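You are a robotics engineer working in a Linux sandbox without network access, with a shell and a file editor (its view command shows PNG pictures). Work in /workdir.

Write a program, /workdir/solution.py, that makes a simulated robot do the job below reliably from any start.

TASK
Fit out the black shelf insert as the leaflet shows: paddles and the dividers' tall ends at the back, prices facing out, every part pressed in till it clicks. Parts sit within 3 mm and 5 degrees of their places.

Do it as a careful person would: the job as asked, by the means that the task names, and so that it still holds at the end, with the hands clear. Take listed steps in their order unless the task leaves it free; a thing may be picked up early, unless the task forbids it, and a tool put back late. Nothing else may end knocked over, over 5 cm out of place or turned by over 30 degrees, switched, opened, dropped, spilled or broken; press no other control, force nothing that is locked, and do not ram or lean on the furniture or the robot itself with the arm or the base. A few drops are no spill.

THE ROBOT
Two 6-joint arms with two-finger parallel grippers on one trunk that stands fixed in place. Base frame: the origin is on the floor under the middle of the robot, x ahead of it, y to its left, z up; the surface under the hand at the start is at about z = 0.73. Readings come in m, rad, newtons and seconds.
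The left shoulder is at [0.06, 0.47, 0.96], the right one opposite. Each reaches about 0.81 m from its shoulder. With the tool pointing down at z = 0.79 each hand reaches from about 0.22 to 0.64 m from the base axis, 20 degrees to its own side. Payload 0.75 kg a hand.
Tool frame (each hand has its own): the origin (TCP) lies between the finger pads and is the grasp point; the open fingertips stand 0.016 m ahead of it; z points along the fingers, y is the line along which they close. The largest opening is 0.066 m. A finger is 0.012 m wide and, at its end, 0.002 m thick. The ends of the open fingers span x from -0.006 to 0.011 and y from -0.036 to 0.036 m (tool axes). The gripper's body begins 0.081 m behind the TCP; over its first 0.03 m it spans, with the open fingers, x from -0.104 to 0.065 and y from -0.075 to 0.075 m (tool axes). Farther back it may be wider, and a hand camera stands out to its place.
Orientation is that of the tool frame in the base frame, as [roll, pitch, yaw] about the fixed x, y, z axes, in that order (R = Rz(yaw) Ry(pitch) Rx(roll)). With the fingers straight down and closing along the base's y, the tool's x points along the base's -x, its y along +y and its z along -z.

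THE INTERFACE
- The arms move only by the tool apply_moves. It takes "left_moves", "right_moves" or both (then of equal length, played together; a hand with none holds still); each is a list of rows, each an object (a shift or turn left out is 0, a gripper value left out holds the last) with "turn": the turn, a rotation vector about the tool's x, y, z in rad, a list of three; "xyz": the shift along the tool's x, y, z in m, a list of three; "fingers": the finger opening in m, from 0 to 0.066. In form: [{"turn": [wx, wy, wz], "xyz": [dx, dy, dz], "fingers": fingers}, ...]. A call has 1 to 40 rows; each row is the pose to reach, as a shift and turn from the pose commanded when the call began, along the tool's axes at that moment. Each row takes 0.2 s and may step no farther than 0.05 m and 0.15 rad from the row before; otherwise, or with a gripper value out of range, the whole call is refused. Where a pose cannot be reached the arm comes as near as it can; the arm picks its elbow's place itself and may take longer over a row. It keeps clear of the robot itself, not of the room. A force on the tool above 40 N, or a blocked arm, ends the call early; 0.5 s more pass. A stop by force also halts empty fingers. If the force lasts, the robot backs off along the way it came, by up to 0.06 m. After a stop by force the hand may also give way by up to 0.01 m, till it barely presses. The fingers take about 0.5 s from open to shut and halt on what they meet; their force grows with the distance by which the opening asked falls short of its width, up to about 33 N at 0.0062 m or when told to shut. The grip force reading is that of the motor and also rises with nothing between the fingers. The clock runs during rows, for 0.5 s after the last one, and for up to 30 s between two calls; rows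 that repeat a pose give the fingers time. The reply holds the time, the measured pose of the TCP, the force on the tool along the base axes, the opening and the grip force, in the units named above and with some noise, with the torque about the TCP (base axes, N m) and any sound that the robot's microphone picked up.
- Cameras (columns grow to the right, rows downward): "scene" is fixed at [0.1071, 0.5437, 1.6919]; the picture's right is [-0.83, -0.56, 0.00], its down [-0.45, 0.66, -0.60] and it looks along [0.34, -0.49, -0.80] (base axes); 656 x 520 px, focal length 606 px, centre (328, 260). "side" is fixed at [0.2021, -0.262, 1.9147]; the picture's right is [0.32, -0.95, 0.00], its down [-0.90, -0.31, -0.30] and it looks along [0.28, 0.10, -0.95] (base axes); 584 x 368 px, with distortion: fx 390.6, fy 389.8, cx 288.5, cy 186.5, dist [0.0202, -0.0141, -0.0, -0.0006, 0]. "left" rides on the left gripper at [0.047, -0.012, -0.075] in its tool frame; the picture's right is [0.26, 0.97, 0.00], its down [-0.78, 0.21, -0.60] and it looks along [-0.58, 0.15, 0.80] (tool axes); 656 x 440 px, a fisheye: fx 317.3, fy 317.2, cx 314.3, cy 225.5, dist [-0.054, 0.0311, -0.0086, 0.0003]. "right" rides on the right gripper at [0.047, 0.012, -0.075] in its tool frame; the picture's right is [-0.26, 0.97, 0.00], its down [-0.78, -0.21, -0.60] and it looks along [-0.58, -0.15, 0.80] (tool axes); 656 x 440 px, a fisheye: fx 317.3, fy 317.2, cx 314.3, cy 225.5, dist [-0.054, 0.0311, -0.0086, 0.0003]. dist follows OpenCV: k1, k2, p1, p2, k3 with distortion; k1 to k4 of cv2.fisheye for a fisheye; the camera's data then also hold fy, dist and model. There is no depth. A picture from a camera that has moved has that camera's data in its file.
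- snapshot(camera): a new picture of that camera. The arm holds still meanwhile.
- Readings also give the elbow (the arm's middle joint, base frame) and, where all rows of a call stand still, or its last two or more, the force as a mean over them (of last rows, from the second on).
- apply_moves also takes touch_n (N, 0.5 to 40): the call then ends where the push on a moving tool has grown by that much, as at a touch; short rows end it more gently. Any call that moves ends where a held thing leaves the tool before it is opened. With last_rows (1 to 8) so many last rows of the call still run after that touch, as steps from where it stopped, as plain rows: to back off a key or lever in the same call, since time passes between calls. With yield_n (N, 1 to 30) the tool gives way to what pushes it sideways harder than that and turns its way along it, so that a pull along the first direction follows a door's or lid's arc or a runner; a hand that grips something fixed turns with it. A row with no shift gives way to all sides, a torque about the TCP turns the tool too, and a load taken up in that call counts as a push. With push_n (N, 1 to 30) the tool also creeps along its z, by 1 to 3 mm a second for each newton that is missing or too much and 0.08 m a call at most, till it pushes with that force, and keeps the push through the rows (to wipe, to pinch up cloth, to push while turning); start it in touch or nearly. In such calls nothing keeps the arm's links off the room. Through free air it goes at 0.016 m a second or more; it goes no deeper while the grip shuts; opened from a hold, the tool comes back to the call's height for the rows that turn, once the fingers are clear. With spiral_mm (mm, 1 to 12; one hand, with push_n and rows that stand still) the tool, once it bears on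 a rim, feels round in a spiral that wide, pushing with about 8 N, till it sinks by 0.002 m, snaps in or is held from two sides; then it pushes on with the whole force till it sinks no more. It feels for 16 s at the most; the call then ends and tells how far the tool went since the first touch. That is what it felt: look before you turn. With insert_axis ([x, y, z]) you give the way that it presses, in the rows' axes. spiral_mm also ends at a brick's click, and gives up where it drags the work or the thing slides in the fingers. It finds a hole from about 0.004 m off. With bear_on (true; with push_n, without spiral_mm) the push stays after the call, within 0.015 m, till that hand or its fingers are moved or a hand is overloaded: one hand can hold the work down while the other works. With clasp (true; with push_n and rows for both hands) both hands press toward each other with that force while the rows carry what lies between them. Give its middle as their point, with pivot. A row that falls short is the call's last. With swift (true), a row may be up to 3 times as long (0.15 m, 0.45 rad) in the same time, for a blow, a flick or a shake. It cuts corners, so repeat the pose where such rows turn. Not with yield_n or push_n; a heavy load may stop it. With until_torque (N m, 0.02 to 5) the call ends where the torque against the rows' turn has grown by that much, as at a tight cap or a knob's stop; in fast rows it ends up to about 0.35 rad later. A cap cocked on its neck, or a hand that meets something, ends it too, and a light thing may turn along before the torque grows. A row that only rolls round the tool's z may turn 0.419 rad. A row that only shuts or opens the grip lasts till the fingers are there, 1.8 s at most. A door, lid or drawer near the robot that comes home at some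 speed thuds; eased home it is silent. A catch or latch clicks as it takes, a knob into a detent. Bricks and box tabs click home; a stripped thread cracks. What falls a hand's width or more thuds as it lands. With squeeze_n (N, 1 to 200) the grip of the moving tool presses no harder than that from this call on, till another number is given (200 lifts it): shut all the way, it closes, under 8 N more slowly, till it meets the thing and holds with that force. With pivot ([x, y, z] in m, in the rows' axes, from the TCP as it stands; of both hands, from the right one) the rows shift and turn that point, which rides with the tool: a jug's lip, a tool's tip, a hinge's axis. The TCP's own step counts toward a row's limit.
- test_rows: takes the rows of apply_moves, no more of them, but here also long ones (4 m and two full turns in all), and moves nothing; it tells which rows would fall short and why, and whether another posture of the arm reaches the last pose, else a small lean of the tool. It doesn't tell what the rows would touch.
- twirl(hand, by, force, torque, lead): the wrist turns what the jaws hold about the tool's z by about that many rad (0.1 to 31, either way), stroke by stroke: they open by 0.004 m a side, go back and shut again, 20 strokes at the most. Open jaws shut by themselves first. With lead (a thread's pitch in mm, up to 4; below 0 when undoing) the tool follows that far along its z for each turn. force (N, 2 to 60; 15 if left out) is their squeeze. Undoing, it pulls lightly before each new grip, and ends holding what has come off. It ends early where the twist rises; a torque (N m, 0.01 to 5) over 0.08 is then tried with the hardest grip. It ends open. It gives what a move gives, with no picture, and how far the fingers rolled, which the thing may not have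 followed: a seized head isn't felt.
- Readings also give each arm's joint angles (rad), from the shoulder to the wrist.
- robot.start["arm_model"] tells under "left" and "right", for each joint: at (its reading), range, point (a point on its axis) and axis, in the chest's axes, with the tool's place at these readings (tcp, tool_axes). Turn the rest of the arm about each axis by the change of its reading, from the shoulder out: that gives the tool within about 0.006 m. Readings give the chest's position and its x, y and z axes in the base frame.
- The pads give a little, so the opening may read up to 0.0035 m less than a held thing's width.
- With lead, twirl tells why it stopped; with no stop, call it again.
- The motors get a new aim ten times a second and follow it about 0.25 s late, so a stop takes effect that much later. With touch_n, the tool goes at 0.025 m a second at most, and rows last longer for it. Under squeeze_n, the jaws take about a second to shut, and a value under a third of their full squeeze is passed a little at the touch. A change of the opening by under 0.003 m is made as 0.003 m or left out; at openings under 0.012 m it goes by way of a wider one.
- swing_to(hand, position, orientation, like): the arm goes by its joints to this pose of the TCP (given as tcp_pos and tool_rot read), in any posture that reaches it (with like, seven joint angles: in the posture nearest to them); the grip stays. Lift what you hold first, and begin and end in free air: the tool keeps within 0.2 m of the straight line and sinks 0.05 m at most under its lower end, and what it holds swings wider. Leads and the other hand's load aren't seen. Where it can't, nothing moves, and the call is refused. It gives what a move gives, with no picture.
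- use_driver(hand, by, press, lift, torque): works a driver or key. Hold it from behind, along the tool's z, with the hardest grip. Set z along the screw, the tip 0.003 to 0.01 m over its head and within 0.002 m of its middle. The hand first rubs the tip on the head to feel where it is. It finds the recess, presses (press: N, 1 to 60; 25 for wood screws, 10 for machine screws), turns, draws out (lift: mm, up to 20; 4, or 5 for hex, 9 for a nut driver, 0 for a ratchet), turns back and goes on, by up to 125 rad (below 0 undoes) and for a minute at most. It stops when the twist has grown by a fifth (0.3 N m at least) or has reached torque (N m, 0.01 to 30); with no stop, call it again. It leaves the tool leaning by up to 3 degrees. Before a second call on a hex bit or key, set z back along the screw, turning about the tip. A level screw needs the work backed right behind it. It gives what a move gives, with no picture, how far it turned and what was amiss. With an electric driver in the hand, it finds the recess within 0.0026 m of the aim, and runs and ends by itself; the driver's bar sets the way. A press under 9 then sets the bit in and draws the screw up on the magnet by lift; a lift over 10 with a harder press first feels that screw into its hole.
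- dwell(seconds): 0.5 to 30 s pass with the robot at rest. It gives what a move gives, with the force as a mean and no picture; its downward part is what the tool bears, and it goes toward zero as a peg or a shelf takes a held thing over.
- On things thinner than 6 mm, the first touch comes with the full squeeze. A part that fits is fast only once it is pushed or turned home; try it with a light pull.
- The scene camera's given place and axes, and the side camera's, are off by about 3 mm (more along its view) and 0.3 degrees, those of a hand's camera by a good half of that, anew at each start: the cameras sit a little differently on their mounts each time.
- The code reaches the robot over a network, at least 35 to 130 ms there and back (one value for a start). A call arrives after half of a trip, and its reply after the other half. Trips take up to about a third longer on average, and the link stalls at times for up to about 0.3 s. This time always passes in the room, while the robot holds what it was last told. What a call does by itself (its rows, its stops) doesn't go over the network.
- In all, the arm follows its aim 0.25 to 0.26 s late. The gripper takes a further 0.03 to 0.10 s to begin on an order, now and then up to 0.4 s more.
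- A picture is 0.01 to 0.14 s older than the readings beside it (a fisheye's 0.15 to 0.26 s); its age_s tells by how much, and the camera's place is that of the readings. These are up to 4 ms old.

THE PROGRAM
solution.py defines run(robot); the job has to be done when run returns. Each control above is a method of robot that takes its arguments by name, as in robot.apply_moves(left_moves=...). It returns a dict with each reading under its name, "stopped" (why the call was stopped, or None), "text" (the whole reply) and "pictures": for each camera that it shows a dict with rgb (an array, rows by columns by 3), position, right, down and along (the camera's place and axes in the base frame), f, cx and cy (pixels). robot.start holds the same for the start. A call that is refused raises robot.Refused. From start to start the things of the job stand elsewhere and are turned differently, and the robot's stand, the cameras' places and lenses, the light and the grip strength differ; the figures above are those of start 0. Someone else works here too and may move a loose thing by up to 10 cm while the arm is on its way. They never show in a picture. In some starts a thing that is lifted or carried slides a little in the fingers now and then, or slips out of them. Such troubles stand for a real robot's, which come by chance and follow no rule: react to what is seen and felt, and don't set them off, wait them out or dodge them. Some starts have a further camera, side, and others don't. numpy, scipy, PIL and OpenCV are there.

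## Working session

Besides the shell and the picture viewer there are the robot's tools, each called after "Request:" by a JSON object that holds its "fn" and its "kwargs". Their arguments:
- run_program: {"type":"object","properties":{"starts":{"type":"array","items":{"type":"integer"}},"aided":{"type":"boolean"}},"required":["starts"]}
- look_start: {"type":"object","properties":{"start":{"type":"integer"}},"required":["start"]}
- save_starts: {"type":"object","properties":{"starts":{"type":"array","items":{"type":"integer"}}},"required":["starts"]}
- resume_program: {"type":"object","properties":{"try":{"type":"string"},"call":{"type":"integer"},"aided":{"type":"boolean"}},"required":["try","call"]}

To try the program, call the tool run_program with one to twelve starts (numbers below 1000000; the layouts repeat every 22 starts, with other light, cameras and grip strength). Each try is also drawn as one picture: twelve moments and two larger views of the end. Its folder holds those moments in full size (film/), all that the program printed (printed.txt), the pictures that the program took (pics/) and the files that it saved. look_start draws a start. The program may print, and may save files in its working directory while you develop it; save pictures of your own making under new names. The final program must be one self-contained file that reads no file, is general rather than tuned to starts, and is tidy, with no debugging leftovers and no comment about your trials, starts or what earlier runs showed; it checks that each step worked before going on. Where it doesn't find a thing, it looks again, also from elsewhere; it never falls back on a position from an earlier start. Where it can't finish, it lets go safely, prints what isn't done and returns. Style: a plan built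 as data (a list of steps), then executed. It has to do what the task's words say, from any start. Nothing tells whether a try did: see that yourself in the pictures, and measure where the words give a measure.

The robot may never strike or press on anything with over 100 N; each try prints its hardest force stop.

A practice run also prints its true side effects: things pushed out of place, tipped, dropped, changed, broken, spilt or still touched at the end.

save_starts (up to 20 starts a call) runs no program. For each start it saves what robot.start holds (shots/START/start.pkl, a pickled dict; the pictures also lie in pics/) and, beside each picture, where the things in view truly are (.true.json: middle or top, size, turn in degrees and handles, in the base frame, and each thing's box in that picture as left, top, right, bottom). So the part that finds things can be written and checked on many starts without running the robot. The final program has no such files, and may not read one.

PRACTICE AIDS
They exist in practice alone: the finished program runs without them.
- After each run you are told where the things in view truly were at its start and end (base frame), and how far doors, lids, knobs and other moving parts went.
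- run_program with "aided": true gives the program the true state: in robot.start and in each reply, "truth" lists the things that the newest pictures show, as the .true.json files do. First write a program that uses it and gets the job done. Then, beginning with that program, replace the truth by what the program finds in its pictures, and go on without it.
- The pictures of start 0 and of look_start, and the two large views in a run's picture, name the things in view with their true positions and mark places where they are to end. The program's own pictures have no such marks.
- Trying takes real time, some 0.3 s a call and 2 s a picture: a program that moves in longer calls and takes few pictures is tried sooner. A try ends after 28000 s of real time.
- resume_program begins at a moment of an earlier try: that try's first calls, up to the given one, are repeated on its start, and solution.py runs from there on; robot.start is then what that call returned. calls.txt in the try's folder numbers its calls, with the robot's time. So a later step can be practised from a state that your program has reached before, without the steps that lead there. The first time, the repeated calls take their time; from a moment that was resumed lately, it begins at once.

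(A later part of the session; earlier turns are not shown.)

```bash
cd /workdir/dev; cat u.py base.py
```

```text
import pickle,json,numpy as np,cv2,glob,os
def start(s): return pickle.load(open(f'/workdir/shots/{s}/start.pkl','rb'))
def truth(s):
    seen={}
    for c in ['scene','side','left','right']:
        try: t=json.load(open(f'/workdir/shots/{s}/pics/000_{c}.true.json'))
        except: continue
        for th in t['things']:
            seen[(th['name'],tuple(th['centre']))]=th
    return [seen[k] for k in sorted(seen)]
def save(name,rgb,scale=1):
    if scale!=1: rgb=cv2.resize(rgb,None,fx=scale,fy=scale,interpolation=cv2.INTER_CUBIC)
    cv2.imwrite(f'/workdir/view/{name}.png',rgb[...,::-1] if rgb.ndim==3 else rgb)
def grid(ims,n):
    h=max(i.shape[0] for i in ims); w=max(i.shape[1] for i in ims)
    rows=(len(ims)+n-1)//n
    out=np.zeros((rows*h,n*w,3),np.uint8)
    for k,i in enumerate(ims):
        if i.ndim==2: i=np.dstack([i]*3)
        out[k//n*h:k//n*h+i.shape[0],k%n*w:k%n*w+i.shape[1]]=i
    return out
def gam(im,g=0.7): return (255*(im/255.)**g).astype(np.uint8)
def stretch(im,lo,hi): return np.clip((im.astype(float)-lo)*255/(hi-lo),0,255).astype(np.uint8)
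def label(im,t):
    im=np.ascontiguousarray(im); cv2.putText(im,str(t),(5,22),0,0.7,(255,255,0),2); return im
import numpy as np, cv2, pickle, time
from scipy.spatial.transform import Rotation as Rot
np.set_printoptions(precision=4, suppress=True, linewidth=200)
def T(R=None,p=None):
    M=np.eye(4)
    if R is not None: M[:3,:3]=R
    if p is not None: M[:3,3]=p
    return M
def rv(v): return Rot.from_rotvec(v).as_matrix()
def Rz(a): return rv([0,0,a])
def Ry(a): return rv([0,a,0])
def Rx(a): return rv([a,0,0])
DOWN=np.diag([-1.,1,-1])
D=np.radians
class Bot:
    def __init__(s,robot):
        s.r=robot; s.last=robot.start; s.cmd={h:s.pose(h) for h in('left','right')}; s.log=[]
    def pose(s,h):
        return T(Rot.from_euler('xyz',s.last[h+'_tool_rot']).as_matrix(),s.last[h+'_tcp_pos'])
    def rows(s,h,G,step=0.04,turn=0.13,fingers=None):
        C=s.cmd[h]; d=np.linalg.inv(C)@G; w=Rot.from_matrix(d[:3,:3]).as_rotvec()
        n=max(1,int(np.ceil(max(np.linalg.norm(d[:3,3])/step,np.linalg.norm(w)/turn))))
        rows=[dict(xyz=list(d[:3,3]*(i+1)/n),turn=list(w*(i+1)/n)) for i in range(n)]
        if fingers is not None:
            for r in rows: r['fingers']=fingers
        return rows
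    def go(s,h,G,step=0.04,turn=0.13,fingers=None,hold=0,**kw):
        rows=s.rows(h,G,step,turn,fingers); rows+= [rows[-1]]*hold
        s.last=s.r.apply_moves(**{h+'_moves':rows},**kw); s.cmd[h]=G
        return s.last
    def snap(s,c,tag=''):
        r=s.r.snapshot(camera=c); s.log.append((tag,c,r)); return r
    def dump(s,name='log.pkl'): pickle.dump(s.log,open(name,'wb'))
SH={'left':np.array([0.06,0.47,0.96]),'right':np.array([0.06,-0.47,0.96])}
SG={'left':np.array([-1,1,1,-1,1,-1.]),'right':np.ones(6)}
L1,L2,L3,OFF=0.30594,0.3,0.1997,0.1974
QLO=np.array([-3.054,-1.815,0.035,-3.054,-1.8326,-3.054]);QHI=np.array([3.054,1.2217,3.1067,3.054,2.199,3.054])
def fk(h,q):
    a=np.asarray(q)*SG[h]; R=Rz(a[0])
    w=SH[h]+R@np.array([L1*np.sin(a[1]+OFF)+L2*np.sin(a[1]+a[2]),0,L1*np.cos(a[1]+OFF)+L2*np.cos(a[1]+a[2])])
    R=R@Ry(a[1]+a[2])@Rz(a[3])@Ry(a[4])@Rz(a[5])
    return T(R,w+L3*R[:,2])
def ik(h,G,margin=0.03):
    w=G[:3,3]-L3*G[:3,2]-SH[h]; d=np.linalg.norm(w)
    if d>L1+L2-1e-4: return []
    a1=np.arctan2(w[1],w[0]); e=np.arccos((d*d-L1*L1-L2*L2)/(2*L1*L2))
    up=np.arctan2(np.hypot(w[0],w[1]),w[2])-np.arctan2(L2*np.sin(e),L1+L2*np.cos(e))
    a2=up-OFF; a3=e+OFF
    M=(Rz(a1)@Ry(a2+a3)).T@G[:3,:3]; out=[]
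    for sg in(1,-1):
        a5=sg*np.arccos(np.clip(M[2,2],-1,1)); a4=np.arctan2(sg*M[1,2],sg*M[0,2]); a6=np.arctan2(sg*M[2,1],-sg*M[2,0])
        q=np.array([a1,a2,a3,a4,a5,a6])*SG[h]
        if np.all(q>QLO+margin) and np.all(q<QHI-margin): out.append(q)
    return out
def joints(r,h): return np.delete(np.array(r[h+'_joint angles']),2)
def camT(p): return T(np.array([p['right'],p['down'],p['along']]).T,p['position'])
def proj_c(p,X):
    X=np.asarray(X,float)
    if p.get('model')=='fisheye':
        r=np.hypot(X[...,0],X[...,1])+1e-12; th=np.arctan2(r,X[...,2]); k=p['dist']; t2=th*th
        s=th*(1+t2*(k[0]+t2*(k[1]+t2*(k[2]+t2*k[3]))))/r
        x,y=X[...,0]*s,X[...,1]*s
    else:
        x,y=X[...,0]/X[...,2],X[...,1]/X[...,2]
        if 'dist' in p:
            k=p['dist']; r2=x*x+y*y; s=1+r2*(k[0]+r2*(k[1]+r2*k[4]))
            x,y=x*s+2*k[2]*x*y+k[3]*(r2+2*x*x),y*s+k[2]*(r2+2*y*y)+2*k[3]*x*y
    return np.stack([x*p['f']+p['cx'],y*p.get('fy',p['f'])+p['cy']],-1)
def proj(p,X,C=None):
    C=camT(p) if C is None else C
    return proj_c(p,(np.asarray(X,float)-C[:3,3])@C[:3,:3])
def rays_c(p,uv):
    uv=np.asarray(uv,float); x=(uv[...,0]-p['cx'])/p['f']; y=(uv[...,1]-p['cy'])/p.get('fy',p['f'])
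    if p.get('model')=='fisheye':
        rd=np.hypot(x,y)+1e-12; th=rd.copy(); k=p['dist']
        for _ in range(8):
            t2=th*th; th=rd/(1+t2*(k[0]+t2*(k[1]+t2*(k[2]+t2*k[3]))))
        return np.stack([x/rd*np.sin(th),y/rd*np.sin(th),np.cos(th)],-1)
    if 'dist' in p:
        k=p['dist']; x0,y0=x,y
        for _ in range(8):
            r2=x*x+y*y; s=1+r2*(k[0]+r2*(k[1]+r2*k[4]))
            x,y=(x0-2*k[2]*x*y-k[3]*(r2+2*x*x))/s,(y0-k[2]*(r2+2*y*y)-2*k[3]*x*y)/s
    v=np.stack([x,y,np.ones_like(x)],-1); return v/np.linalg.norm(v,axis=-1,keepdims=True)
def ortho(p,x0,x1,y0,y1,z,res,C=None):
    xs=np.arange(x1,x0,-res); ys=np.arange(y1,y0,-res); X,Y=np.meshgrid(xs,ys,indexing='ij')
    uv=proj(p,np.stack([X,Y,np.full_like(X,z)],-1),C).astype(np.float32)
    return cv2.remap(p['rgb'],uv[...,0],uv[...,1],cv2.INTER_CUBIC)
def hand_cam(h):
    s=1 if h=='left' else -1
    R=np.array([[0.26*s,0.97,0],[-0.78,0.21*s,-0.60],[-0.58,0.15*s,0.80]]).T
    u,_,v=np.linalg.svd(R); return T(u@v,[0.047,-0.012*s,-0.075])
def grip_pts(gap=0.066):
    P=[]
    for sy in(-1,1):
        for x in(-0.006,0.011): P.append([x,sy*(gap/2+0.003),0.016])
        for x in(-0.02,0.02): P.append([x,sy*(gap/2+0.042),-0.07])
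        for x in(-0.03,0.03): P.append([x,sy*0.06,-0.081])
        for z in(-0.09,-0.13): P.append([-0.104,sy*0.025,z])
        P.append([0.065,sy*0.03,-0.081])
    return np.array(P)
def look_pose(h,target,dist,dirn,zmin=0.80,qref=None):
    a=np.asarray(dirn,float); a/=np.linalg.norm(a); best=None
    u=np.cross(a,[0.1,1,0.13]); u/=np.linalg.norm(u); v=np.cross(a,u); HC=np.linalg.inv(hand_cam(h))
    for r in np.arange(0,2*np.pi,0.1):
        C=T(np.array([u,v,a]).T@Rz(r),np.asarray(target)-dist*a)
        G=C@T(Rx(-0.3))@HC
        P=grip_pts()@G[:3,:3].T+G[:3,3]
        if P[:,2].min()<zmin: continue
        if np.any((P[:,0]>0.67+0.3*(P[:,2]-0.75))&(np.abs(P[:,1])<0.25)): continue
        for q in ik(h,G,0.15):
            if q[2]<0.4: continue
            c=abs(q[3])+0.5*abs(q[5])+(2 if abs(q[4])<0.3 else 0)
            if best is None or c<best[0]: best=(c,G,q)
    return best
def q7(q): return [float(v) for v in np.insert(q,2,0)]
def swing(b,h,G,q=None):
    kw={} if q is None else dict(like=q7(q))
    b.last=b.r.swing_to(hand=h,position=[float(v) for v in G[:3,3]],orientation=[float(v) for v in Rot.from_matrix(G[:3,:3]).as_euler('xyz')],**kw); b.cmd[h]=G
    return b.last
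```

```bash
cd /workdir/dev; cat geom.py ba.py m_ins3.py m_parts.py
```

```text
from base import *
from scipy.spatial import ConvexHull
class Solid:
    def __init__(s,V,mat=0):
        s.V=V=np.asarray(V,float); s.mat=mat
        eq=ConvexHull(V).equations; keep=[]
        for e in eq:
            if not any(e[:3]@k[:3]>1-1e-6 for k in keep): keep.append(e)
        s.planes=np.array(keep); on=np.abs(V@s.planes[:,:3].T+s.planes[:,3])<1e-6
        s.edges=[(i,j) for i in range(len(V)) for j in range(i) if (on[i]&on[j]).sum()>=2]
def box(x0,x1,y0,y1,z0,z1): return np.array([[x,y,z] for x in(x0,x1) for y in(y0,y1) for z in(z0,z1)])/1000
def prism(axis,a0,a1,prof): return np.array([np.insert(np.array(p,float),axis,a) for a in(a0,a1) for p in prof])/1000
class Shape:
    def __init__(s,solids,step=0.003):
        s.solids=[Solid(*v) if isinstance(v,tuple) else Solid(v) for v in solids]
        m=max(len(o.planes) for o in s.solids)
        s.planes=np.array([np.vstack([o.planes]+[o.planes[:1]]*(m-len(o.planes))) for o in s.solids])
        s.mat=np.array([o.mat for o in s.solids]); s.V=np.vstack([o.V for o in s.solids])
        A=[];B=[];F=[];off=0
        for o in s.solids:
            for i,j in o.edges:
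                n=max(1,int(round(np.linalg.norm(o.V[i]-o.V[j])/step)))
                for k in range(n): A.append(off+i);B.append(off+j);F.append((k+.5)/n)
            off+=len(o.V)
        A,B,F=np.array(A),np.array(B),np.array(F)
        P=s.V[A]*(1-F[:,None])+s.V[B]*F[:,None]; ok=s.dist(P)>-1e-5
        s.A,s.B,s.F,s.P=A[ok],B[ok],F[ok],P[ok]; t=s.V[s.B]-s.V[s.A]; s.Tn=t/np.linalg.norm(t,axis=1,keepdims=True)
    def dist(s,P): return (np.einsum('kc,smc->ksm',P,s.planes[...,:3],optimize=True)+s.planes[...,3]).max(2).min(1)
    def cast(s,o,d):
        num=-(s.planes[...,:3]@o+s.planes[...,3]); den=(d@s.planes[...,:3].reshape(-1,3).T).reshape(len(d),*num.shape)
        with np.errstate(divide='ignore',invalid='ignore'): t=num/den
        tin=np.where(den<0,t,-np.inf); f=tin.argmax(2); t0=tin.max(2); t1=np.where(den>0,t,np.inf).min(2)
        t0=np.where((t0<t1)&(t0>0),t0,np.inf); k=t0.argmin(1); r=np.arange(len(d))
        return t0[r,k],s.planes[k,f[r,k],:3],s.mat[k]
def xf(M,P): return np.asarray(P)@M[:3,:3].T+M[:3,3]
inv=np.linalg.inv
def vis_edges(p,shape,M,others=()):
    """M: shape in camera frame. returns idx, uv, normal"""
    X=xf(M,shape.P); uv=proj_c(p,X); h,w=p['rgb'].shape[:2]
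    ok=(uv[:,0]>6)&(uv[:,0]<w-7)&(uv[:,1]>6)&(uv[:,1]<h-7)&(X[:,2]>0.01)
    idx=np.nonzero(ok)[0]; X=X[idx]; uv=uv[idx]
    t=proj_c(p,X+1e-4*shape.Tn[idx]@M[:3,:3].T)-uv; t/=np.linalg.norm(t,axis=1,keepdims=True)+1e-12
    n=np.stack([-t[:,1],t[:,0]],1); Mi=inv(M); dist=np.linalg.norm(X,axis=1); hit=[]
    for sg in(-1,1): hit.append(shape.cast(Mi[:3,3],rays_c(p,uv+sg*0.05*n)@M[:3,:3]))
    near=np.minimum(hit[0][0],hit[1][0]); ok=np.abs(near-dist)<0.0012
    with np.errstate(invalid='ignore'): same=(np.abs(hit[0][0]-hit[1][0])<0.002)&((hit[0][1]*hit[1][1]).sum(1)>0.99)&(hit[0][2]==hit[1][2])
    ok&=~same
    for sh,Mo in others: ok&=sh.cast(inv(Mo)[:3,3],X/dist[:,None]@Mo[:3,:3])[0]>dist-0.001
    return idx[ok],uv[ok],n[ok],[[a[ok] for a in h] for h in hit]
def overlay(p,items,scale=2,g=0.7,img=None):
    im=cv2.resize((255*(p['rgb']/255.)**g).astype(np.uint8) if img is None else img,None,fx=scale,fy=scale,interpolation=cv2.INTER_CUBIC)
    for sh,M in items:
        for u in vis_edges(p,sh,M)[1]:
            x,y=np.round((u+0.5)*scale-0.5).astype(int); im[y,x]=(255,0,0); im[y+1,x]=(255,0,0);im[y,x+1]=(255,0,0)
    return im
from u import *
from geom import *
from scipy.optimize import least_squares
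L=pickle.load(open('geo0.pkl','rb'))
def P(i): return L[i][2]['pictures'][L[i][1]]
def delta(v): return T(rv(v[:3]),v[3:6])
def fmask(h):
    ims=[P(i)['rgb'].max(2) for i in range(2,59) if L[i][1]==h]
    m=np.percentile(ims,90,axis=0)<95
    return cv2.dilate(m.astype(np.uint8),np.ones((9,9),np.uint8))>0
FM={h:fmask(h) for h in SH}
def prep(p):
    if 'im' not in p: p['im']=cv2.GaussianBlur(np.sqrt(p['rgb'].astype(np.float32))*16,(0,0),0.6)
    return p['im']
def profile(p,uv,n,R):
    im=prep(p); s=np.arange(-R-1,R+1.01,0.5); t=np.stack([n[:,1],-n[:,0]],1); acc=0
    for k in(-1.5,0,1.5):
        q=(uv[:,None]+s[None,:,None]*n[:,None]+k*t[:,None]).astype(np.float32)
        acc=acc+cv2.remap(im,q[...,0],q[...,1],cv2.INTER_LINEAR,borderMode=cv2.BORDER_REPLICATE)/3
    return s[1:-1],(acc[:,2:]-acc[:,:-2])
def measure(p,uv,n,R,pol=None,thr=2.0):
    s,g=profile(p,uv,n,R); m=np.sqrt((g*g).mean(2))
    if pol is not None: m=np.where(pol[:,None]*g.sum(2)<0,0,m)
    pk=(m[:,1:-1]>=m[:,:-2])&(m[:,1:-1]>m[:,2:])&(m[:,1:-1]>thr)
    sc=np.where(pk,np.sqrt(np.minimum(m[:,1:-1],30))*np.exp(-0.5*(s[1:-1]/(0.6*R))**2),0); k=sc.argmax(1)+1; r=np.arange(len(uv))
    a,b,c=m[r,k-1],m[r,k],m[r,k+1]; off=s[k]+0.25*(a-c)/np.minimum(a-2*b+c,-1e-6)
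    return off,np.where(sc.max(1)>0,np.minimum(b,8)/8,0)
def edges(i,sh,M,polf=None,others=()):
    p=P(i) if isinstance(i,int) else i; idx,uv,n,hit=vis_edges(p,sh,M,others)
    ok=~FM[L[i][1]][uv[:,1].round().astype(int),uv[:,0].round().astype(int)] if isinstance(i,int) and i>1 else np.ones(len(uv),bool)
    pol=None
    if polf:
        d=polf(hit[1])-polf(hit[0]); pol=np.sign(d); ok&=np.abs(d)>0.15; pol=pol[ok]
    return p,idx[ok],uv[ok],n[ok],pol
def shift_init(i,sh,M,R=40,polf=None,rolls=(-.08,-.04,0,.04,.08),scales=(0.94,1,1.06)):
    p,idx,uv,n,pol=edges(i,sh,M,polf); im=cv2.GaussianBlur(prep(p),(0,0),1.5)
    gx=cv2.Sobel(im,cv2.CV_32F,1,0)/8; gy=cv2.Sobel(im,cv2.CV_32F,0,1)/8
    if i>1: gx[FM[L[i][1]]]=0; gy[FM[L[i][1]]]=0
    k=np.random.default_rng(0).permutation(len(uv))[:250]; uv,n,idx=uv[k],n[k],idx[k]; pol=None if pol is None else pol[k]
    c=uv.mean(0); sft=np.array([(a,b) for a in range(-R,R+1,2) for b in range(-R,R+1,2)]); best=(-1,)
    for r in rolls:
      for sc in scales:
        u=(uv-c)@Rz(r)[:2,:2].T*sc+c; q=(u[None]+sft[:,None]).astype(np.float32)
        g=cv2.remap(gx,q[...,0],q[...,1],cv2.INTER_NEAREST)*n[:,0,None]+cv2.remap(gy,q[...,0],q[...,1],cv2.INTER_NEAREST)*n[:,1,None]
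        g=np.sqrt((g*g).mean(2)) if pol is None else g.mean(2)*pol
        s=np.tanh(g/4).sum(1); j=s.argmax()
        if s[j]>best[0]: best=(s[j],u+sft[j])
    X=xf(M,sh.P[idx]); v=least_squares(lambda v:np.r_[(proj_c(p,xf(delta(v),X))-best[1]).ravel(),v[:3]*100,v[3:]*1000],np.zeros(6)).x
    return delta(v)@M
def adjust(build,par,free,views,Ms,R,polf=None,step=0.003,its=1,quiet=False):
    for it in range(its):
        sh=Shape(build(par),step); rows=[];rhs=[];nv=len(views); dP=[]
        for k in free:
            q=dict(par); q[k]+=0.01; V=np.vstack([v[0] if isinstance(v,tuple) else v for v in build(q)]); dP.append((V-sh.V)/0.01)
        tot=[]
        for a,i in enumerate(views):
            M=Ms[a]; p,idx,uv,n,pol=edges(i,sh,M,polf)
            if len(idx)<5: tot.append(0); continue
            off,w=measure(p,uv,n,R,pol); X=xf(M,sh.P[idx])
            g=np.stack([((proj_c(p,X+1e-5*e)-uv)*n).sum(1)/1e-5 for e in np.eye(3)],1)
            J=np.zeros((len(idx),6*nv+len(free))); J[:,6*a:6*a+3]=np.cross(X,g); J[:,6*a+3:6*a+6]=g
            for b,d in enumerate(dP):
                dd=d[sh.A[idx]]*(1-sh.F[idx,None])+d[sh.B[idx]]*sh.F[idx,None]; J[:,6*nv+b]=(g*(dd@M[:3,:3].T)).sum(1)
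            rows.append(np.c_[J,off,w]); tot.append(round(float(((np.abs(off)<0.7)&(w>0)).mean()),2))
        A=np.vstack(rows); J,r,w0=A[:,:-2],A[:,-2],A[:,-1]; x=np.zeros(J.shape[1])
        pr=np.r_[np.tile([1e2]*3+[1e4]*3,nv),[1.]*len(free)]
        for _ in range(4):
            w=w0/(1+((r-J@x)/(0.25*R))**2); x=np.linalg.solve((J.T*w)@J+np.diag(pr),J.T@(w*r))
        for a in range(nv): Ms[a]=delta(x[6*a:6*a+6])@Ms[a]
        for b,k in enumerate(free): par[k]+=x[6*nv+b]
    if not quiet: print(R,tot,{k:round(float(par[k]),2) for k in free})
from m_ins import *
_,views,Ms=pickle.load(open('ins2.pkl','rb'))
k=views.index(35); views.pop(k); Ms.pop(k)
par=dict(W=125,xf=-128.6,xb=80.5,H=20.5,p=70,g=20.5,t=4,h=4.5,r=7.5,f=0.6,xi=75.5,rt=6,rh=5,rr=8.5,rf=1.5,rl=22.3,dg=10.5,s0=-99.8,st=3.6,sh=4.5,sr=8,sf=1,sg=20.7,t0=-125,t1=-117,tt=3,th=4.5,tr=7.8,tf=0.8,tg=29.5,Wr=125)
def house(c,t,h,r,f): return [(c-t/2,0),(c+t/2,0),(c+t/2,h),(c+f/2,r),(c-f/2,r),(c-t/2,h)]
def wall(c,s,t,h,r,f): return [(c,0),(c+s*t,0),(c+s*t,r),(c+s*(t-f),r),(c,h)]
def build(q):
    q=type('o',(),q); S=[(box(q.xf,q.xb,-q.W,q.W,-q.H,0),0)]
    for s in(-1,1): S.append((prism(1,-q.Wr,q.Wr,house(s*(q.xi+q.rt/2),q.rt,q.rh,q.rr,q.rf)),1))
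    ys=[k*q.p+s*(q.g+q.t/2) for k in(-1,0,1) for s in(-1,1)]+[s*(1.5*q.p+q.dg+q.t/2) for s in(-1,1)]
    for y in ys:
        for s in(-1,1): S.append((prism(0,s*(q.xi-q.rl),s*(q.xi+2),house(y,q.t,q.h,q.r,q.f)),1))
    for k in(-1,0,1):
        c=k*q.p
        S.append((prism(1,c-q.sg-q.st,c+q.sg+q.st,wall(q.s0,-1,q.st,q.sh,q.sr,q.sf)),1))
        for s in(-1,1):
            S.append((prism(0,q.s0,-q.xi-3,wall(c+s*q.sg,s,q.st,q.sh,q.sr,q.sf)),1))
            S.append((prism(0,q.t0-q.tt,q.t1+q.tt,wall(c+s*q.tg,s,q.tt,q.th,q.tr,q.tf)),1))
        for x,s in((q.t0,-1),(q.t1,1)): S.append((prism(1,c-q.tg,c+q.tg,wall(x,s,q.tt,q.th,q.tr,q.tf)),1))
    return S
if __name__=='__main__':
    free=[k for k in par if k not in('p','f','rf','sf','tf')]
    for R in(3,2): adjust(build,par,free,views,Ms,R,polf,0.004,3)
    adjust(build,par,free+['f','rf','sf','tf'],views,Ms,2,polf,0.004,4)
    pickle.dump((par,views,Ms),open('ins3.pkl','wb'))
    sh=Shape(build(par),0.001)
    save('a',grid([overlay(P(i),[(sh,Ms[views.index(i)])],5,img=stretch(P(i)['rgb'],0,150))[y*5:y*5+480,x*5:x*5+750] for i,x,y in((3,260,60),(5,270,40),(4,260,70),(6,240,130))],2))
from ba import *
import sys
def track(q):
    q=type('o',(),q)
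    S=[box(-75,75,-q.w,q.w,0,q.b),box(q.p0,q.p1,-q.pw,q.pw,1,q.H)]
    for s in(-1,1): S.append(prism(1,s*q.r0,s*q.r1,[(q.p1-1,1),(q.rx,1),(q.rx,q.rz),(q.rtx,q.rtz),(q.p1-1,q.rtz)]))
    return S
def stop(q):
    q=type('o',(),q)
    return [box(-q.fx,q.fx,-q.fy,q.fy,0,q.fh),box(q.c-q.t,q.c+q.t,-29,29,q.z0,q.H)]
def divider(q):
    q=type('o',(),q)
    return [box(-75,75,-q.w,q.w,0,q.b),prism(1,-q.t,q.t,[(q.x0,1),(q.x1,1),(q.x1,q.H),(q.k,q.H),(q.x0,q.h)])]
def tag(q):
    q=type('o',(),q)
    return [box(-q.t,q.t,-29,29,0,q.H)]
def lying(c,yaw,tilt,H,axis,side,flip):
    # truth frame: x width, y long(track/divider) ; own frame X=truth y
    R=Rz(D(yaw+90+flip))@(Rx(side*D(tilt)) if axis==0 else Ry(side*D(tilt)))
    return T(R,c)@T(None,[0,0,-H/2000])
def score(i,sh,M):
    p,idx,uv,n,_=edges(i,sh,M); off,w=measure(p,uv,n,3); return ((np.abs(off)<1.2)*w).sum()/(len(w)+5)
def init(build,par,groups,axis,H):
    sh=Shape(build(par),0.002); views=[];Ms=[]
    for vs,c,yaw,tilt in groups:
        best=None
        for side in((1,-1) if tilt else (1,)):
            for flip in(0,180):
                W=lying(c,yaw,tilt,H,axis,side,flip); m=[shift_init(i,sh,inv(camT(P(i)))@W,R=44,rolls=(-.05,0,.05),scales=(.95,1,1.05)) for i in vs]
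                adjust(build,dict(par),[],vs,m,6,step=0.002,its=3,quiet=True); s=np.mean([score(i,sh,M) for i,M in zip(vs,m)])
                if best is None or s>best[0]: best=(s,side,flip,m)
        print(vs,best[:3]); views+=vs; Ms+=best[3]
    return views,Ms
K={'track':(track,dict(w=20,b=7,p0=45,p1=51,pw=18,H=58,r0=9,r1=12,rx=73,rz=20,rtx=52,rtz=44),[([15,16,17,18,20,3],[0.441,-0.196,0.75],-155,91),([21,22,23,24],[0.665,-0.298,0.75],-83,91)],0,58),
 'stop':(stop,dict(fx=8.5,fy=20,fh=7,c=0,t=2,z0=9,H=52),[([25,26,27,28,29],[0.431,-0.34,0.736],42,99),([30,31,32,33],[0.522,-0.353,0.736],-83,99)],1,52),
 'divider':(divider,dict(w=10,b=4,t=2,x0=-73,x1=73,H=60,k=-30,h=28),[([41,43,44,45,46],[0.638,0.382,0.736],74,98),([47,48,50],[0.59,0.195,0.76],-90,0)],0,60),
 'tag':(tag,dict(t=3.5,H=38),[([51,53,54,55,56],[0.43,0.3,0.757],-107,0)],0,38)}
def crop(i,sh,M,w=375,h=300):
    im=overlay(P(i),[(sh,M)],2,1.0); c=proj_c(P(i),xf(M,sh.P)).mean(0)*2; x=int(np.clip(c[0]-w/2,0,im.shape[1]-w)); y=int(np.clip(c[1]-h/2,0,im.shape[0]-h)); return label(im[y:y+h,x:x+w],i)
if __name__=='__main__':
  out=[]
  for k in sys.argv[1:]:
    build,par,groups,axis,H=K[k]; views,Ms=init(build,par,groups,axis,H)
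    for R in(6,4,3,2): adjust(build,par,list(par) if k!='tag' else ['t'],views,Ms,R,step=0.002,its=3,quiet=R>2)
    pickle.dump((par,views,Ms),open(k+'.pkl','wb')); sh=Shape(build(par),0.002)
    out+=[crop(i,sh,M) for i,M in zip(views,Ms)][:8]
  save('a',grid(out,4))
```

```bash
cd /workdir/dev; cat m_ins.py an1.py an2.py g1.py views.py e3.py tab.py; python3 -c "
import json
print(json.dumps(json.load(open('/workdir/shots/0/pics/000_scene.true.json')),indent=None)[:5000])"
```

```text
from ba import *
par=dict(W=125,xf=-131,xb=82,H=16,p=71,g=20.5,t=4,h=5,r=2.5,xi=75.5,rt=5,rh=8,rr=3,rl=22,dg=10.5,s0=-99,st=3.5,sh=6,sr=2.5,sg=20.5,t0=-125,t1=-116,tt=3,th=8,tr=2,tg=29.5)
def house(c,t,h,r): return [(c-t/2,0),(c+t/2,0),(c+t/2,h),(c,h+r),(c-t/2,h)]
def build(q):
    q=type('o',(),q); S=[(box(q.xf,q.xb,-q.W,q.W,-q.H,0),0)]
    for s in(-1,1): S.append((prism(1,-q.W,q.W,house(s*(q.xi+q.rt/2),q.rt,q.rh,q.rr)),1))
    ys=[k*q.p+s*(q.g+q.t/2) for k in(-1,0,1) for s in(-1,1)]+[s*(1.5*q.p+q.dg+q.t/2) for s in(-1,1)]
    for y in ys:
        for s in(-1,1): S.append((prism(0,s*(q.xi-q.rl),s*(q.xi+1),house(y,q.t,q.h,q.r)),1))
    for k in(-1,0,1):
        c=k*q.p
        S.append((prism(1,c-q.sg-q.st,c+q.sg+q.st,house(q.s0-q.st/2,q.st,q.sh,q.sr)),1))
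        for s in(-1,1):
            S.append((prism(0,q.s0,-q.xi-1,house(c+s*(q.sg+q.st/2),q.st,q.sh,q.sr)),1))
            S.append((prism(0,q.t0-q.tt,q.t1+q.tt,house(c+s*(q.tg+q.tt/2),q.tt,q.th,q.tr)),1))
        for x in(q.t0-q.tt/2,q.t1+q.tt/2): S.append((prism(1,c-q.tg,c+q.tg,house(x,q.tt,q.th,q.tr)),1))
    return S
def polf(h):
    d,n,m=h; return np.where(np.isinf(d),2,np.where(m==1,0.1+1.2*n[:,2],0.1+0.4*n[:,2]))
if __name__=='__main__':
    W=T(None,[0.59,-0.02,0.746]); views=[2,3,4,5,6,7,8,9,10,11,13,14,34,35,36,37,38,40]
    sh=Shape(build(par),0.004); Ms=[shift_init(i,sh,inv(camT(P(i)))@W,polf=polf) for i in views]
    for R in(8,5,3): adjust(build,par,[],views,Ms,R,polf,0.004,2)
    pickle.dump((par,views,Ms),open('ins.pkl','wb'))
    save('a',grid([overlay(P(i),[(sh,M)],1)[:300,80:560] for i,M in list(zip(views,Ms))[:12]],3))
import ba
from m_ins3 import *
par=pickle.load(open('ins3.pkl','rb'))[0]
sh=Shape(build(par),0.005); W=T(None,[0.59,-0.02,0.75]); out={}
for s in(1,2,3):
    ba.L[:]=pickle.load(open(f'cal{s}.pkl','rb')); L=ba.L
    for h in SH:
        m=np.percentile([P(i)['rgb'].max(2) for i in range(len(L)) if L[i][1]==h and L[i][0]=='cal'],85,axis=0)<90
        ba.FM[h]=cv2.dilate(m.astype(np.uint8),np.ones((7,7),np.uint8))>0
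    rows=[]; prev=None
    for i in range(2,len(L)):
        if L[i][0]=='stair' and prev is not None: M=[inv(camT(P(i)))@prev]
        else: M=[shift_init(i,sh,inv(camT(P(i)))@W,R=44,polf=polf,scales=(0.96,1,1.04))]
        for R in(6,3,2): adjust(build,par,[],[i],M,R,polf,0.005,2,quiet=True)
        p,idx,uv,n,pol=edges(i,sh,M[0],polf); off,w=measure(p,uv,n,2,pol); q=((np.abs(off)<0.7)&(w>0)).mean()
        if L[i][0]=='stair': prev=camT(P(i))@M[0]
        rows.append(dict(tag=L[i][0],h=L[i][1],M=M[0],C=camT(P(i)),read={k:v for k,v in L[i][2]['read'].items() if k!='pictures'},q=q,n=len(w),cmd=L[i][2]['cmd']))
    out[s]=rows; print(s,np.round([r['q'] for r in rows],2))
pickle.dump(out,open('an1.pkl','wb'))
from u import *
from geom import *
from scipy.optimize import least_squares
out=pickle.load(open('an1.pkl','rb'))
def delta(v): return T(rv(v[:3]),v[3:6])
def frames(h,q):
    a=np.asarray(q)*SG[h]; R=Rz(a[0]); o=SH[h]
    e=o+R@np.array([np.sin(a[1]+OFF),0,np.cos(a[1]+OFF)])*L1; R3=R@Ry(a[1]+a[2]); w=e+R3[:,2]*L2
    R4=R3@Rz(a[3]); R6=R4@Ry(a[4])@Rz(a[5])
    ax=np.array([[0,0,1.],R[:,1],R[:,1],R3[:,2],R4[:,1],R6[:,2]])*SG[h][:,None]; pt=np.array([o,o,e,w,w,w])
    return ax,pt,R6
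def grav(h,q):
    ax,pt,R6=frames(h,q); o,e,w=pt[0],pt[2],pt[3]
    masses=[(0.8,o+0.7*(e-o),1),(0.32,e+0.35*(w-e),2),(0.41,e+0.85*(w-e),3),(0.12,w+0.04*R6[:,2],4),(0.42,w+R6@[-0.034,0,0.094],5),(0.17,w+R6@[0,0,0.14],5)]
    return np.array([sum(ax[j]@np.cross(c-pt[j],[0,0,-9.81*m]) for m,c,k in masses if k>=j) for j in range(6)])
def pose(r,h): return T(Rot.from_euler('xyz',r[h+'_tool_rot']).as_matrix(),r[h+'_tcp_pos'])
def qof(r,h):
    q=joints(r,h); c=ik(h,pose(r,h),-1); return min(c,key=lambda a:np.abs(a-q).sum())
if __name__=='__main__':
  W0=T(None,[0.59,-0.02,0.75])
  for s in out:
    for h in SH:
        R=[r for r in out[s] if r['h']==h and r['tag']=='cal' and r['q']>0.5]
        Q=[qof(r['read'],h) for r in R]; Gv=[grav(h,q) for q in Q]; HC=[inv(pose(r['read'],h))@r['C'] for r in R]
        def res(x,mode):
            o=[]
            for r,q,g,hc in zip(R,Q,Gv,HC):
                qq=q+x[:6]
                if mode>=1: qq=qq+x[12:18]*g
                if mode>=2: qq=qq+x[18:24]*np.tanh(g/np.array([1,.3,.3,.05,.05,.03]))
                C=fk(h,qq)@hc@delta(x[6:12]); Wd=inv(W0@(delta(x[24:30]) if mode>=3 else np.eye(4)))@C@r['M']
                o.append(np.r_[Rot.from_matrix(Wd[:3,:3]).as_rotvec()*200,Wd[:3,3]*1000])
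            return np.array(o)
        for mode in(0,1,2,3):
            x=least_squares(lambda x:np.r_[res(x,mode).ravel(),x[:6]*10,x[6:9]*300,x[9:12]*600,x[12:24]*20,x[24:]*300],np.zeros(30),loss='soft_l1').x; e=res(x,mode)
            print(s,h,mode,'rot deg',np.degrees(np.sqrt((e[:,:3]**2).mean(0))/200).round(2),'mm',np.sqrt((e[:,3:]**2).mean(0)).round(2))
            if mode in(1,3): print('    off',(x[:6]*1000).round(0),'mount',(x[6:12]*1000).round(1),'sag',(x[12:18]*1000).round(1),'bl',(x[18:24]*1000).round(0),'W',(x[24:]*1000).round(1))
from an2 import *
L=pickle.load(open('grip.pkl','rb'))
CAL={'left':(np.array([6,1,3,-19,-4,39])/1e3,np.array([-1.3,0.6,0.1,1.1,-1.4,0.9])/1e3,np.array([0.3,1.4,0,-0.7,0.7,1.3])/1e3),'right':(np.array([0,7,-8,-3,15,-46])/1e3,np.array([-3.4,0.1,-0.3,2.5,0.2,-1.8])/1e3,np.array([-3,-1.2,-0.1,-0.7,-0.4,1.3])/1e3)}
W0=T(None,[0.59,-0.02,0.75])
def tool(r,h): return W0@inv(delta(CAL[h][2]))@inv(W0)@fk(h,qof(r,h)+CAL[h][0])
def view(i,h):
    t,c,r=L[i]; p=r['pictures'][c]; R=r['read']; C=tool(R,c)@inv(pose(R,c))@camT(p)@delta(CAL[c][1])
    return p,inv(C)@tool(R,h),R[h+'_finger_gap']
if __name__=='__main__':
    ims=[]
    for i,ax in((22,1),(18,0),(26,0)):
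        p,M,_=view(i,'right'); print(inv(M)[:3,3])
        zs=np.arange(-0.21,0.03,0.0003); us=np.arange(-0.12,0.09,0.0003) if ax==0 else np.arange(-0.1,0.02,0.0003); Z,U=np.meshgrid(zs,us,indexing='ij'); X=np.zeros(Z.shape+(3,)); X[...,2]=Z; X[...,ax]=U
        uv=proj_c(p,xf(M,X)).astype(np.float32); im=cv2.remap(gam(p['rgb'],0.6),uv[...,0],uv[...,1],cv2.INTER_CUBIC)
        for z in np.arange(-0.2,0.03,0.02): k=np.abs(zs-z).argmin(); im[k,::6]=(255,0,0); cv2.putText(im,str(round(z*1000)),(0,k),0,0.4,(255,255,0))
        for u in np.arange(us[0],us[-1],0.02): k=np.abs(us-u).argmin(); im[::6,k]=(255,0,0); cv2.putText(im,str(round(u*1000)),(k,795),0,0.4,(255,255,0))
        ims.append(im)
    save('a',np.hstack(ims))
V=[('right', 'cal', [0.7529, 0.5663, 1.5613, -0.1095, 0.3865, -2.7531]), ('right', 'cal', [0.5283, 0.3194, 2.1087, -0.8783, -0.4906, -2.6963]), ('right', 'cal', [0.677, 0.3643, 2.0062, 0.7326, -0.337, -2.6898]), ('right', 'cal', [1.3, 0.9035, 1.0871, -1.1235, 1.3077, -2.5975]), ('right', 'cal', [0.3575, 0.7027, 1.1987, 0.5327, 1.0844, -2.3552]), ('right', 'cal', [0.9611, 0.589, 1.2023, -0.5479, 1.1771, -1.9657]), ('right', 'cal', [1.0573, 0.616, 1.6626, -1.9443, 0.5378, -1.9636]), ('right', 'cal', [0.7551, 0.8956, 0.6227, -0.0696, 1.455, -1.4469]), ('right', 'cal', [0.5784, 0.1992, 2.1221, 0.4831, 0.3352, -1.1298]), ('right', 'cal', [0.3865, 0.4369, 2.014, 1.9738, 0.7833, -0.4184]), ('right', 'cal', [0.6354, 0.35, 1.6225, -0.0236, 0.9197, -0.3554]), ('right', 'cal', [1.2335, 1.0343, 0.8183, -0.9302, 1.6278, -0.2519]), ('right', 'cal', [0.9905, 0.6494, 1.3809, -0.8235, 0.7234, 0.0541]), ('right', 'cal', [1.1478, 0.3746, 2.028, -1.2959, 0.8606, 0.2019]), ('right', 'cal', [0.4565, 0.7543, 1.346, 1.1876, 0.8999, 0.2539]), ('right', 'cal', [0.6782, 0.318, 1.8591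, 1.1131, 0.465, 0.5844]), ('right', 'cal', [0.8719, 0.8855, 0.8725, 0.1142, 1.0132, 1.0039]), ('right', 'cal', [1.1335, 0.4063, 2.0429, 1.1298, -0.5995, 1.0409]), ('right', 'cal', [0.8248, 0.5397, 1.5615, 0.3827, 0.4024, 1.8757]), ('right', 'cal', [0.3729, 0.3654, 1.9088, 1.5176, 0.5834, 1.9792]), ('right', 'cal', [0.5392, 1.0141, 0.6853, 0.8592, 1.094, 1.9882]), ('right', 'cal', [0.3104, 0.6877, 1.3678, 0.8785, 1.0317, 2.6486]), ('right', 'cal', [1.1725, 0.6229, 1.3087, -0.7265, 0.9407, 2.8585]), ('right', 'cal', [0.6957, 0.2256, 2.2292, -0.8663, -0.3979, 2.8599]), ('left', 'cal', [0.9627, 0.8577, 0.8917, -0.6608, 1.0764, -2.7957]), ('left', 'cal', [0.4805, 0.4444, 1.6992, 0.9936, 0.6304, -2.6704]), ('left', 'cal', [0.9341, 0.4261, 1.5645, -0.6542, 0.5376, -2.3071]), ('left', 'cal', [0.9262, 0.2112, 2.2643, 1.0106, -0.4525, -2.2766]), ('left', 'cal', [0.3807, 0.3232, 2.2329, -0.9792, -0.7373, -2.0141]), ('left', 'cal', [1.3215, 0.5319, 1.7064, -1.3571, 1.0065, -1.4944]), ('left', 'cal', [0.4932, 0.9114, 0.8808, 0.6466, 1.1738, -1.4339]), ('left', 'cal', [0.6084, 0.56, 1.7598, -1.0983, -0.3002, -1.3106]), ('left', 'cal', [1.2751, 1.0372, 0.649, -0.9739, 1.4459, -0.783]), ('left', 'cal', [0.3276, 0.5539, 1.9741, 1.8723, 1.0545, -0.6743]), ('left', 'cal', [0.575, 0.5178, 1.4384, 0.3111, 0.737, -0.4998]), ('left', 'cal', [1.0059, 0.662, 1.2858, -0.3517, 0.9928, 0.0364]), ('left', 'cal', [1.2535, 0.5991, 1.4664, 1.9756, -1.0239, 0.0959]), ('left', 'cal', [0.9702, 0.3542, 1.974, -1.5997, 0.4149, 0.1042]), ('left', 'cal', [0.7332, 0.8318, 0.7324, 0.1997, 1.4979, 0.3313]), ('left', 'cal', [0.3991, 0.8058, 1.1652, 1.0973, 1.0182, 0.9547]), ('left', 'cal', [0.7618, 0.4253, 1.6538, 0.6456, 0.3467, 1.2201]), ('left', 'cal', [1.1142, 0.994, 0.7598, -0.5839, 0.9882, 1.5647]), ('left',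 'cal', [1.0926, 0.4284, 2.2044, 0.4994, -0.7637, 1.8579]), ('left', 'cal', [0.506, 0.5087, 1.7919, 1.7663, 0.354, 2.1616]), ('left', 'cal', [0.5997, 0.932, 0.6588, 0.413, 1.0459, 2.6114]), ('left', 'cal', [0.6196, 0.2344, 2.339, -0.5944, -0.5561, 2.7044]), ('left', 'cal', [0.8109, 0.5106, 1.2827, 0.0329, 0.6562, 2.7803]), ('left', 'cal', [1.2439, 0.6187, 1.4552, -0.9882, 0.7606, 2.8375])]
def run(robot):
    b=Bot(robot); t0=time.time()
    home={h:T(DOWN,[0.3,0.42*(1 if h=='left' else -1),1.0]) for h in SH}
    for h in SH: swing(b,h,home[h])
    b.snap('scene')
    if 'side' in robot.start['pictures']: b.snap('side')
    cur='right'
    for h,tag,q in V:
        G=fk(h,q)
        if h!=cur: swing(b,cur,home[cur]); cur=h
        try:
            swing(b,h,G,q); r=robot.dwell(seconds=0.5); s=b.snap(h,tag); s['read']=r; s['cmd']=q
            if b.last['stopped']: print(tag,b.last['stopped'])
        except robot.Refused as e: print(tag,'refused',e); continue
    swing(b,'left',home['left']); print(time.time()-t0)
    h='right'; G=T(Ry(D(-40))@DOWN,[0.53,-0.05,0.83]); q0=ik(h,G)[0]; swing(b,h,T(None,[-0.03,-0.03,0.05])@G,q0); swing(b,h,G,q0)
    for k in list(range(1,8))+list(range(7,-8,-1))+list(range(-7,4)):
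        q=q0+k*0.004*np.array([1,1,1,2,2,2]); r=b.go(h,fk(h,q)); s=b.snap(h,'stair'); s['read']=r; s['cmd']=q
    for k in range(3):
        r=robot.dwell(seconds=3); s=b.snap(h,'stair'); s['read']=r; s['cmd']=q
    print(time.time()-t0)
    b.dump()
import json,glob,pickle
for s in range(26):
    seen={}
    for c in ['scene','side','left','right']:
        try: t=json.load(open(f'shots/{s}/pics/000_{c}.true.json'))
        except: continue
        for th in t['things']:
            seen[(th['name'],tuple(th['centre']))]=th
    d=pickle.load(open(f'shots/{s}/start.pkl','rb'))
    print('== start',s,d['pictures']['scene']['position'],d['pictures']['scene']['f'],list(d['pictures']), d['pictures'].get('side',{}).get('position'), d['left_tcp_pos'], d['right_tcp_pos'],d['arm_model']['left']['point'][1], d['chest position'])
    for k in sorted(seen):
        th=seen[k]
        print('   ',th['name'],th['centre'],th['size'],th['yaw'],th['tilt'],th['foot_top_z'], {a:b for a,b in th.items() if a not in ('name','centre','size','yaw','tilt','foot_top_z','box')} or '')
{"time_s": 0.0, "things": [{"name": "pusher track", "centre": [0.441, -0.196, 0.75], "size": [0.04, 0.15, 0.058], "yaw": -155.0, "tilt": 91, "foot_top_z": [0.729, 0.77], "box": [380, 185, 413, 253]}, {"name": "pusher track", "centre": [0.665, -0.298, 0.75], "size": [0.04, 0.15, 0.058], "yaw": -83.0, "tilt": 91, "foot_top_z": [0.729, 0.77], "box": [301, 137, 363, 173]}, {"name": "pusher track", "centre": [0.77, -0.495, 0.75], "size": [0.04, 0.15, 0.058], "yaw": -61.0, "tilt": 91, "foot_top_z": [0.729, 0.77], "box": [314, 73, 376, 101]}, {"name": "shelf divider", "centre": [0.59, 0.195, 0.76], "size": [0.02, 0.15, 0.06], "yaw": -90.0, "tilt": 0, "foot_top_z": [0.73, 0.79], "box": [182, 289, 254, 350]}, {"name": "shelf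 divider", "centre": [0.587, 0.255, 0.76], "size": [0.02, 0.15, 0.06], "yaw": -92.0, "tilt": 0, "foot_top_z": [0.73, 0.79], "box": [161, 312, 233, 378]}, {"name": "shelf divider", "centre": [0.598, 0.298, 0.76], "size": [0.02, 0.15, 0.06], "yaw": -89.0, "tilt": 0, "foot_top_z": [0.73, 0.79], "box": [138, 328, 214, 392]}, {"name": "shelf divider", "centre": [0.638, 0.382, 0.736], "size": [0.02, 0.15, 0.06], "yaw": 74.0, "tilt": 98, "foot_top_z": [0.722, 0.75], "box": [91, 346, 164, 422]}, {"name": "front stop", "centre": [0.522, -0.353, 0.736], "size": [0.058, 0.017, 0.052], "yaw": -83.0, "tilt": 99, "foot_top_z": [0.724, 0.748], "box": [389, 151, 418, 177]}, {"name": "front stop", "centre": [0.468, -0.514, 0.736], "size": [0.058, 0.017, 0.052], "yaw": -18.0, "tilt": 99, "foot_top_z": [0.724, 0.748], "box": [444, 122, 465, 143]}, {"name": "front stop", "centre": [0.431, -0.34, 0.736], "size": [0.058, 0.017, 0.052], "yaw": 42.0, "tilt": 99, "foot_top_z": [0.724, 0.748], "box": [420, 175, 451, 195]}, {"name": "red lane tag", "centre": [0.404, 0.216, 0.757], "size": [0.058, 0.007, 0.038], "yaw": -107.0, "tilt": 0, "foot_top_z": [0.738, 0.776], "box": [277, 366, 309, 396]}, {"name": "yellow lane tag", "centre": [0.457, 0.384, 0.757], "size": [0.058, 0.007, 0.038], "yaw": -107.0, "tilt": 0, "foot_top_z": [0.738, 0.776], "box": [183, 428, 220, 460]}, {"name": "green lane tag", "centre": [0.43, 0.3, 0.757], "size": [0.058, 0.007, 0.038], "yaw": -107.0, "tilt": 0, "foot_top_z": [0.738, 0.776], "box": [232, 396, 266, 427]}, {"name": "tag rack", "centre": [0.43, 0.3, 0.739], "size": [0.25, 0.044, 0.018], "yaw": -107.0, "tilt": 0, "foot_top_z": [0.73, 0.748], "box": [178, 370, 319, 476]}]}
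```

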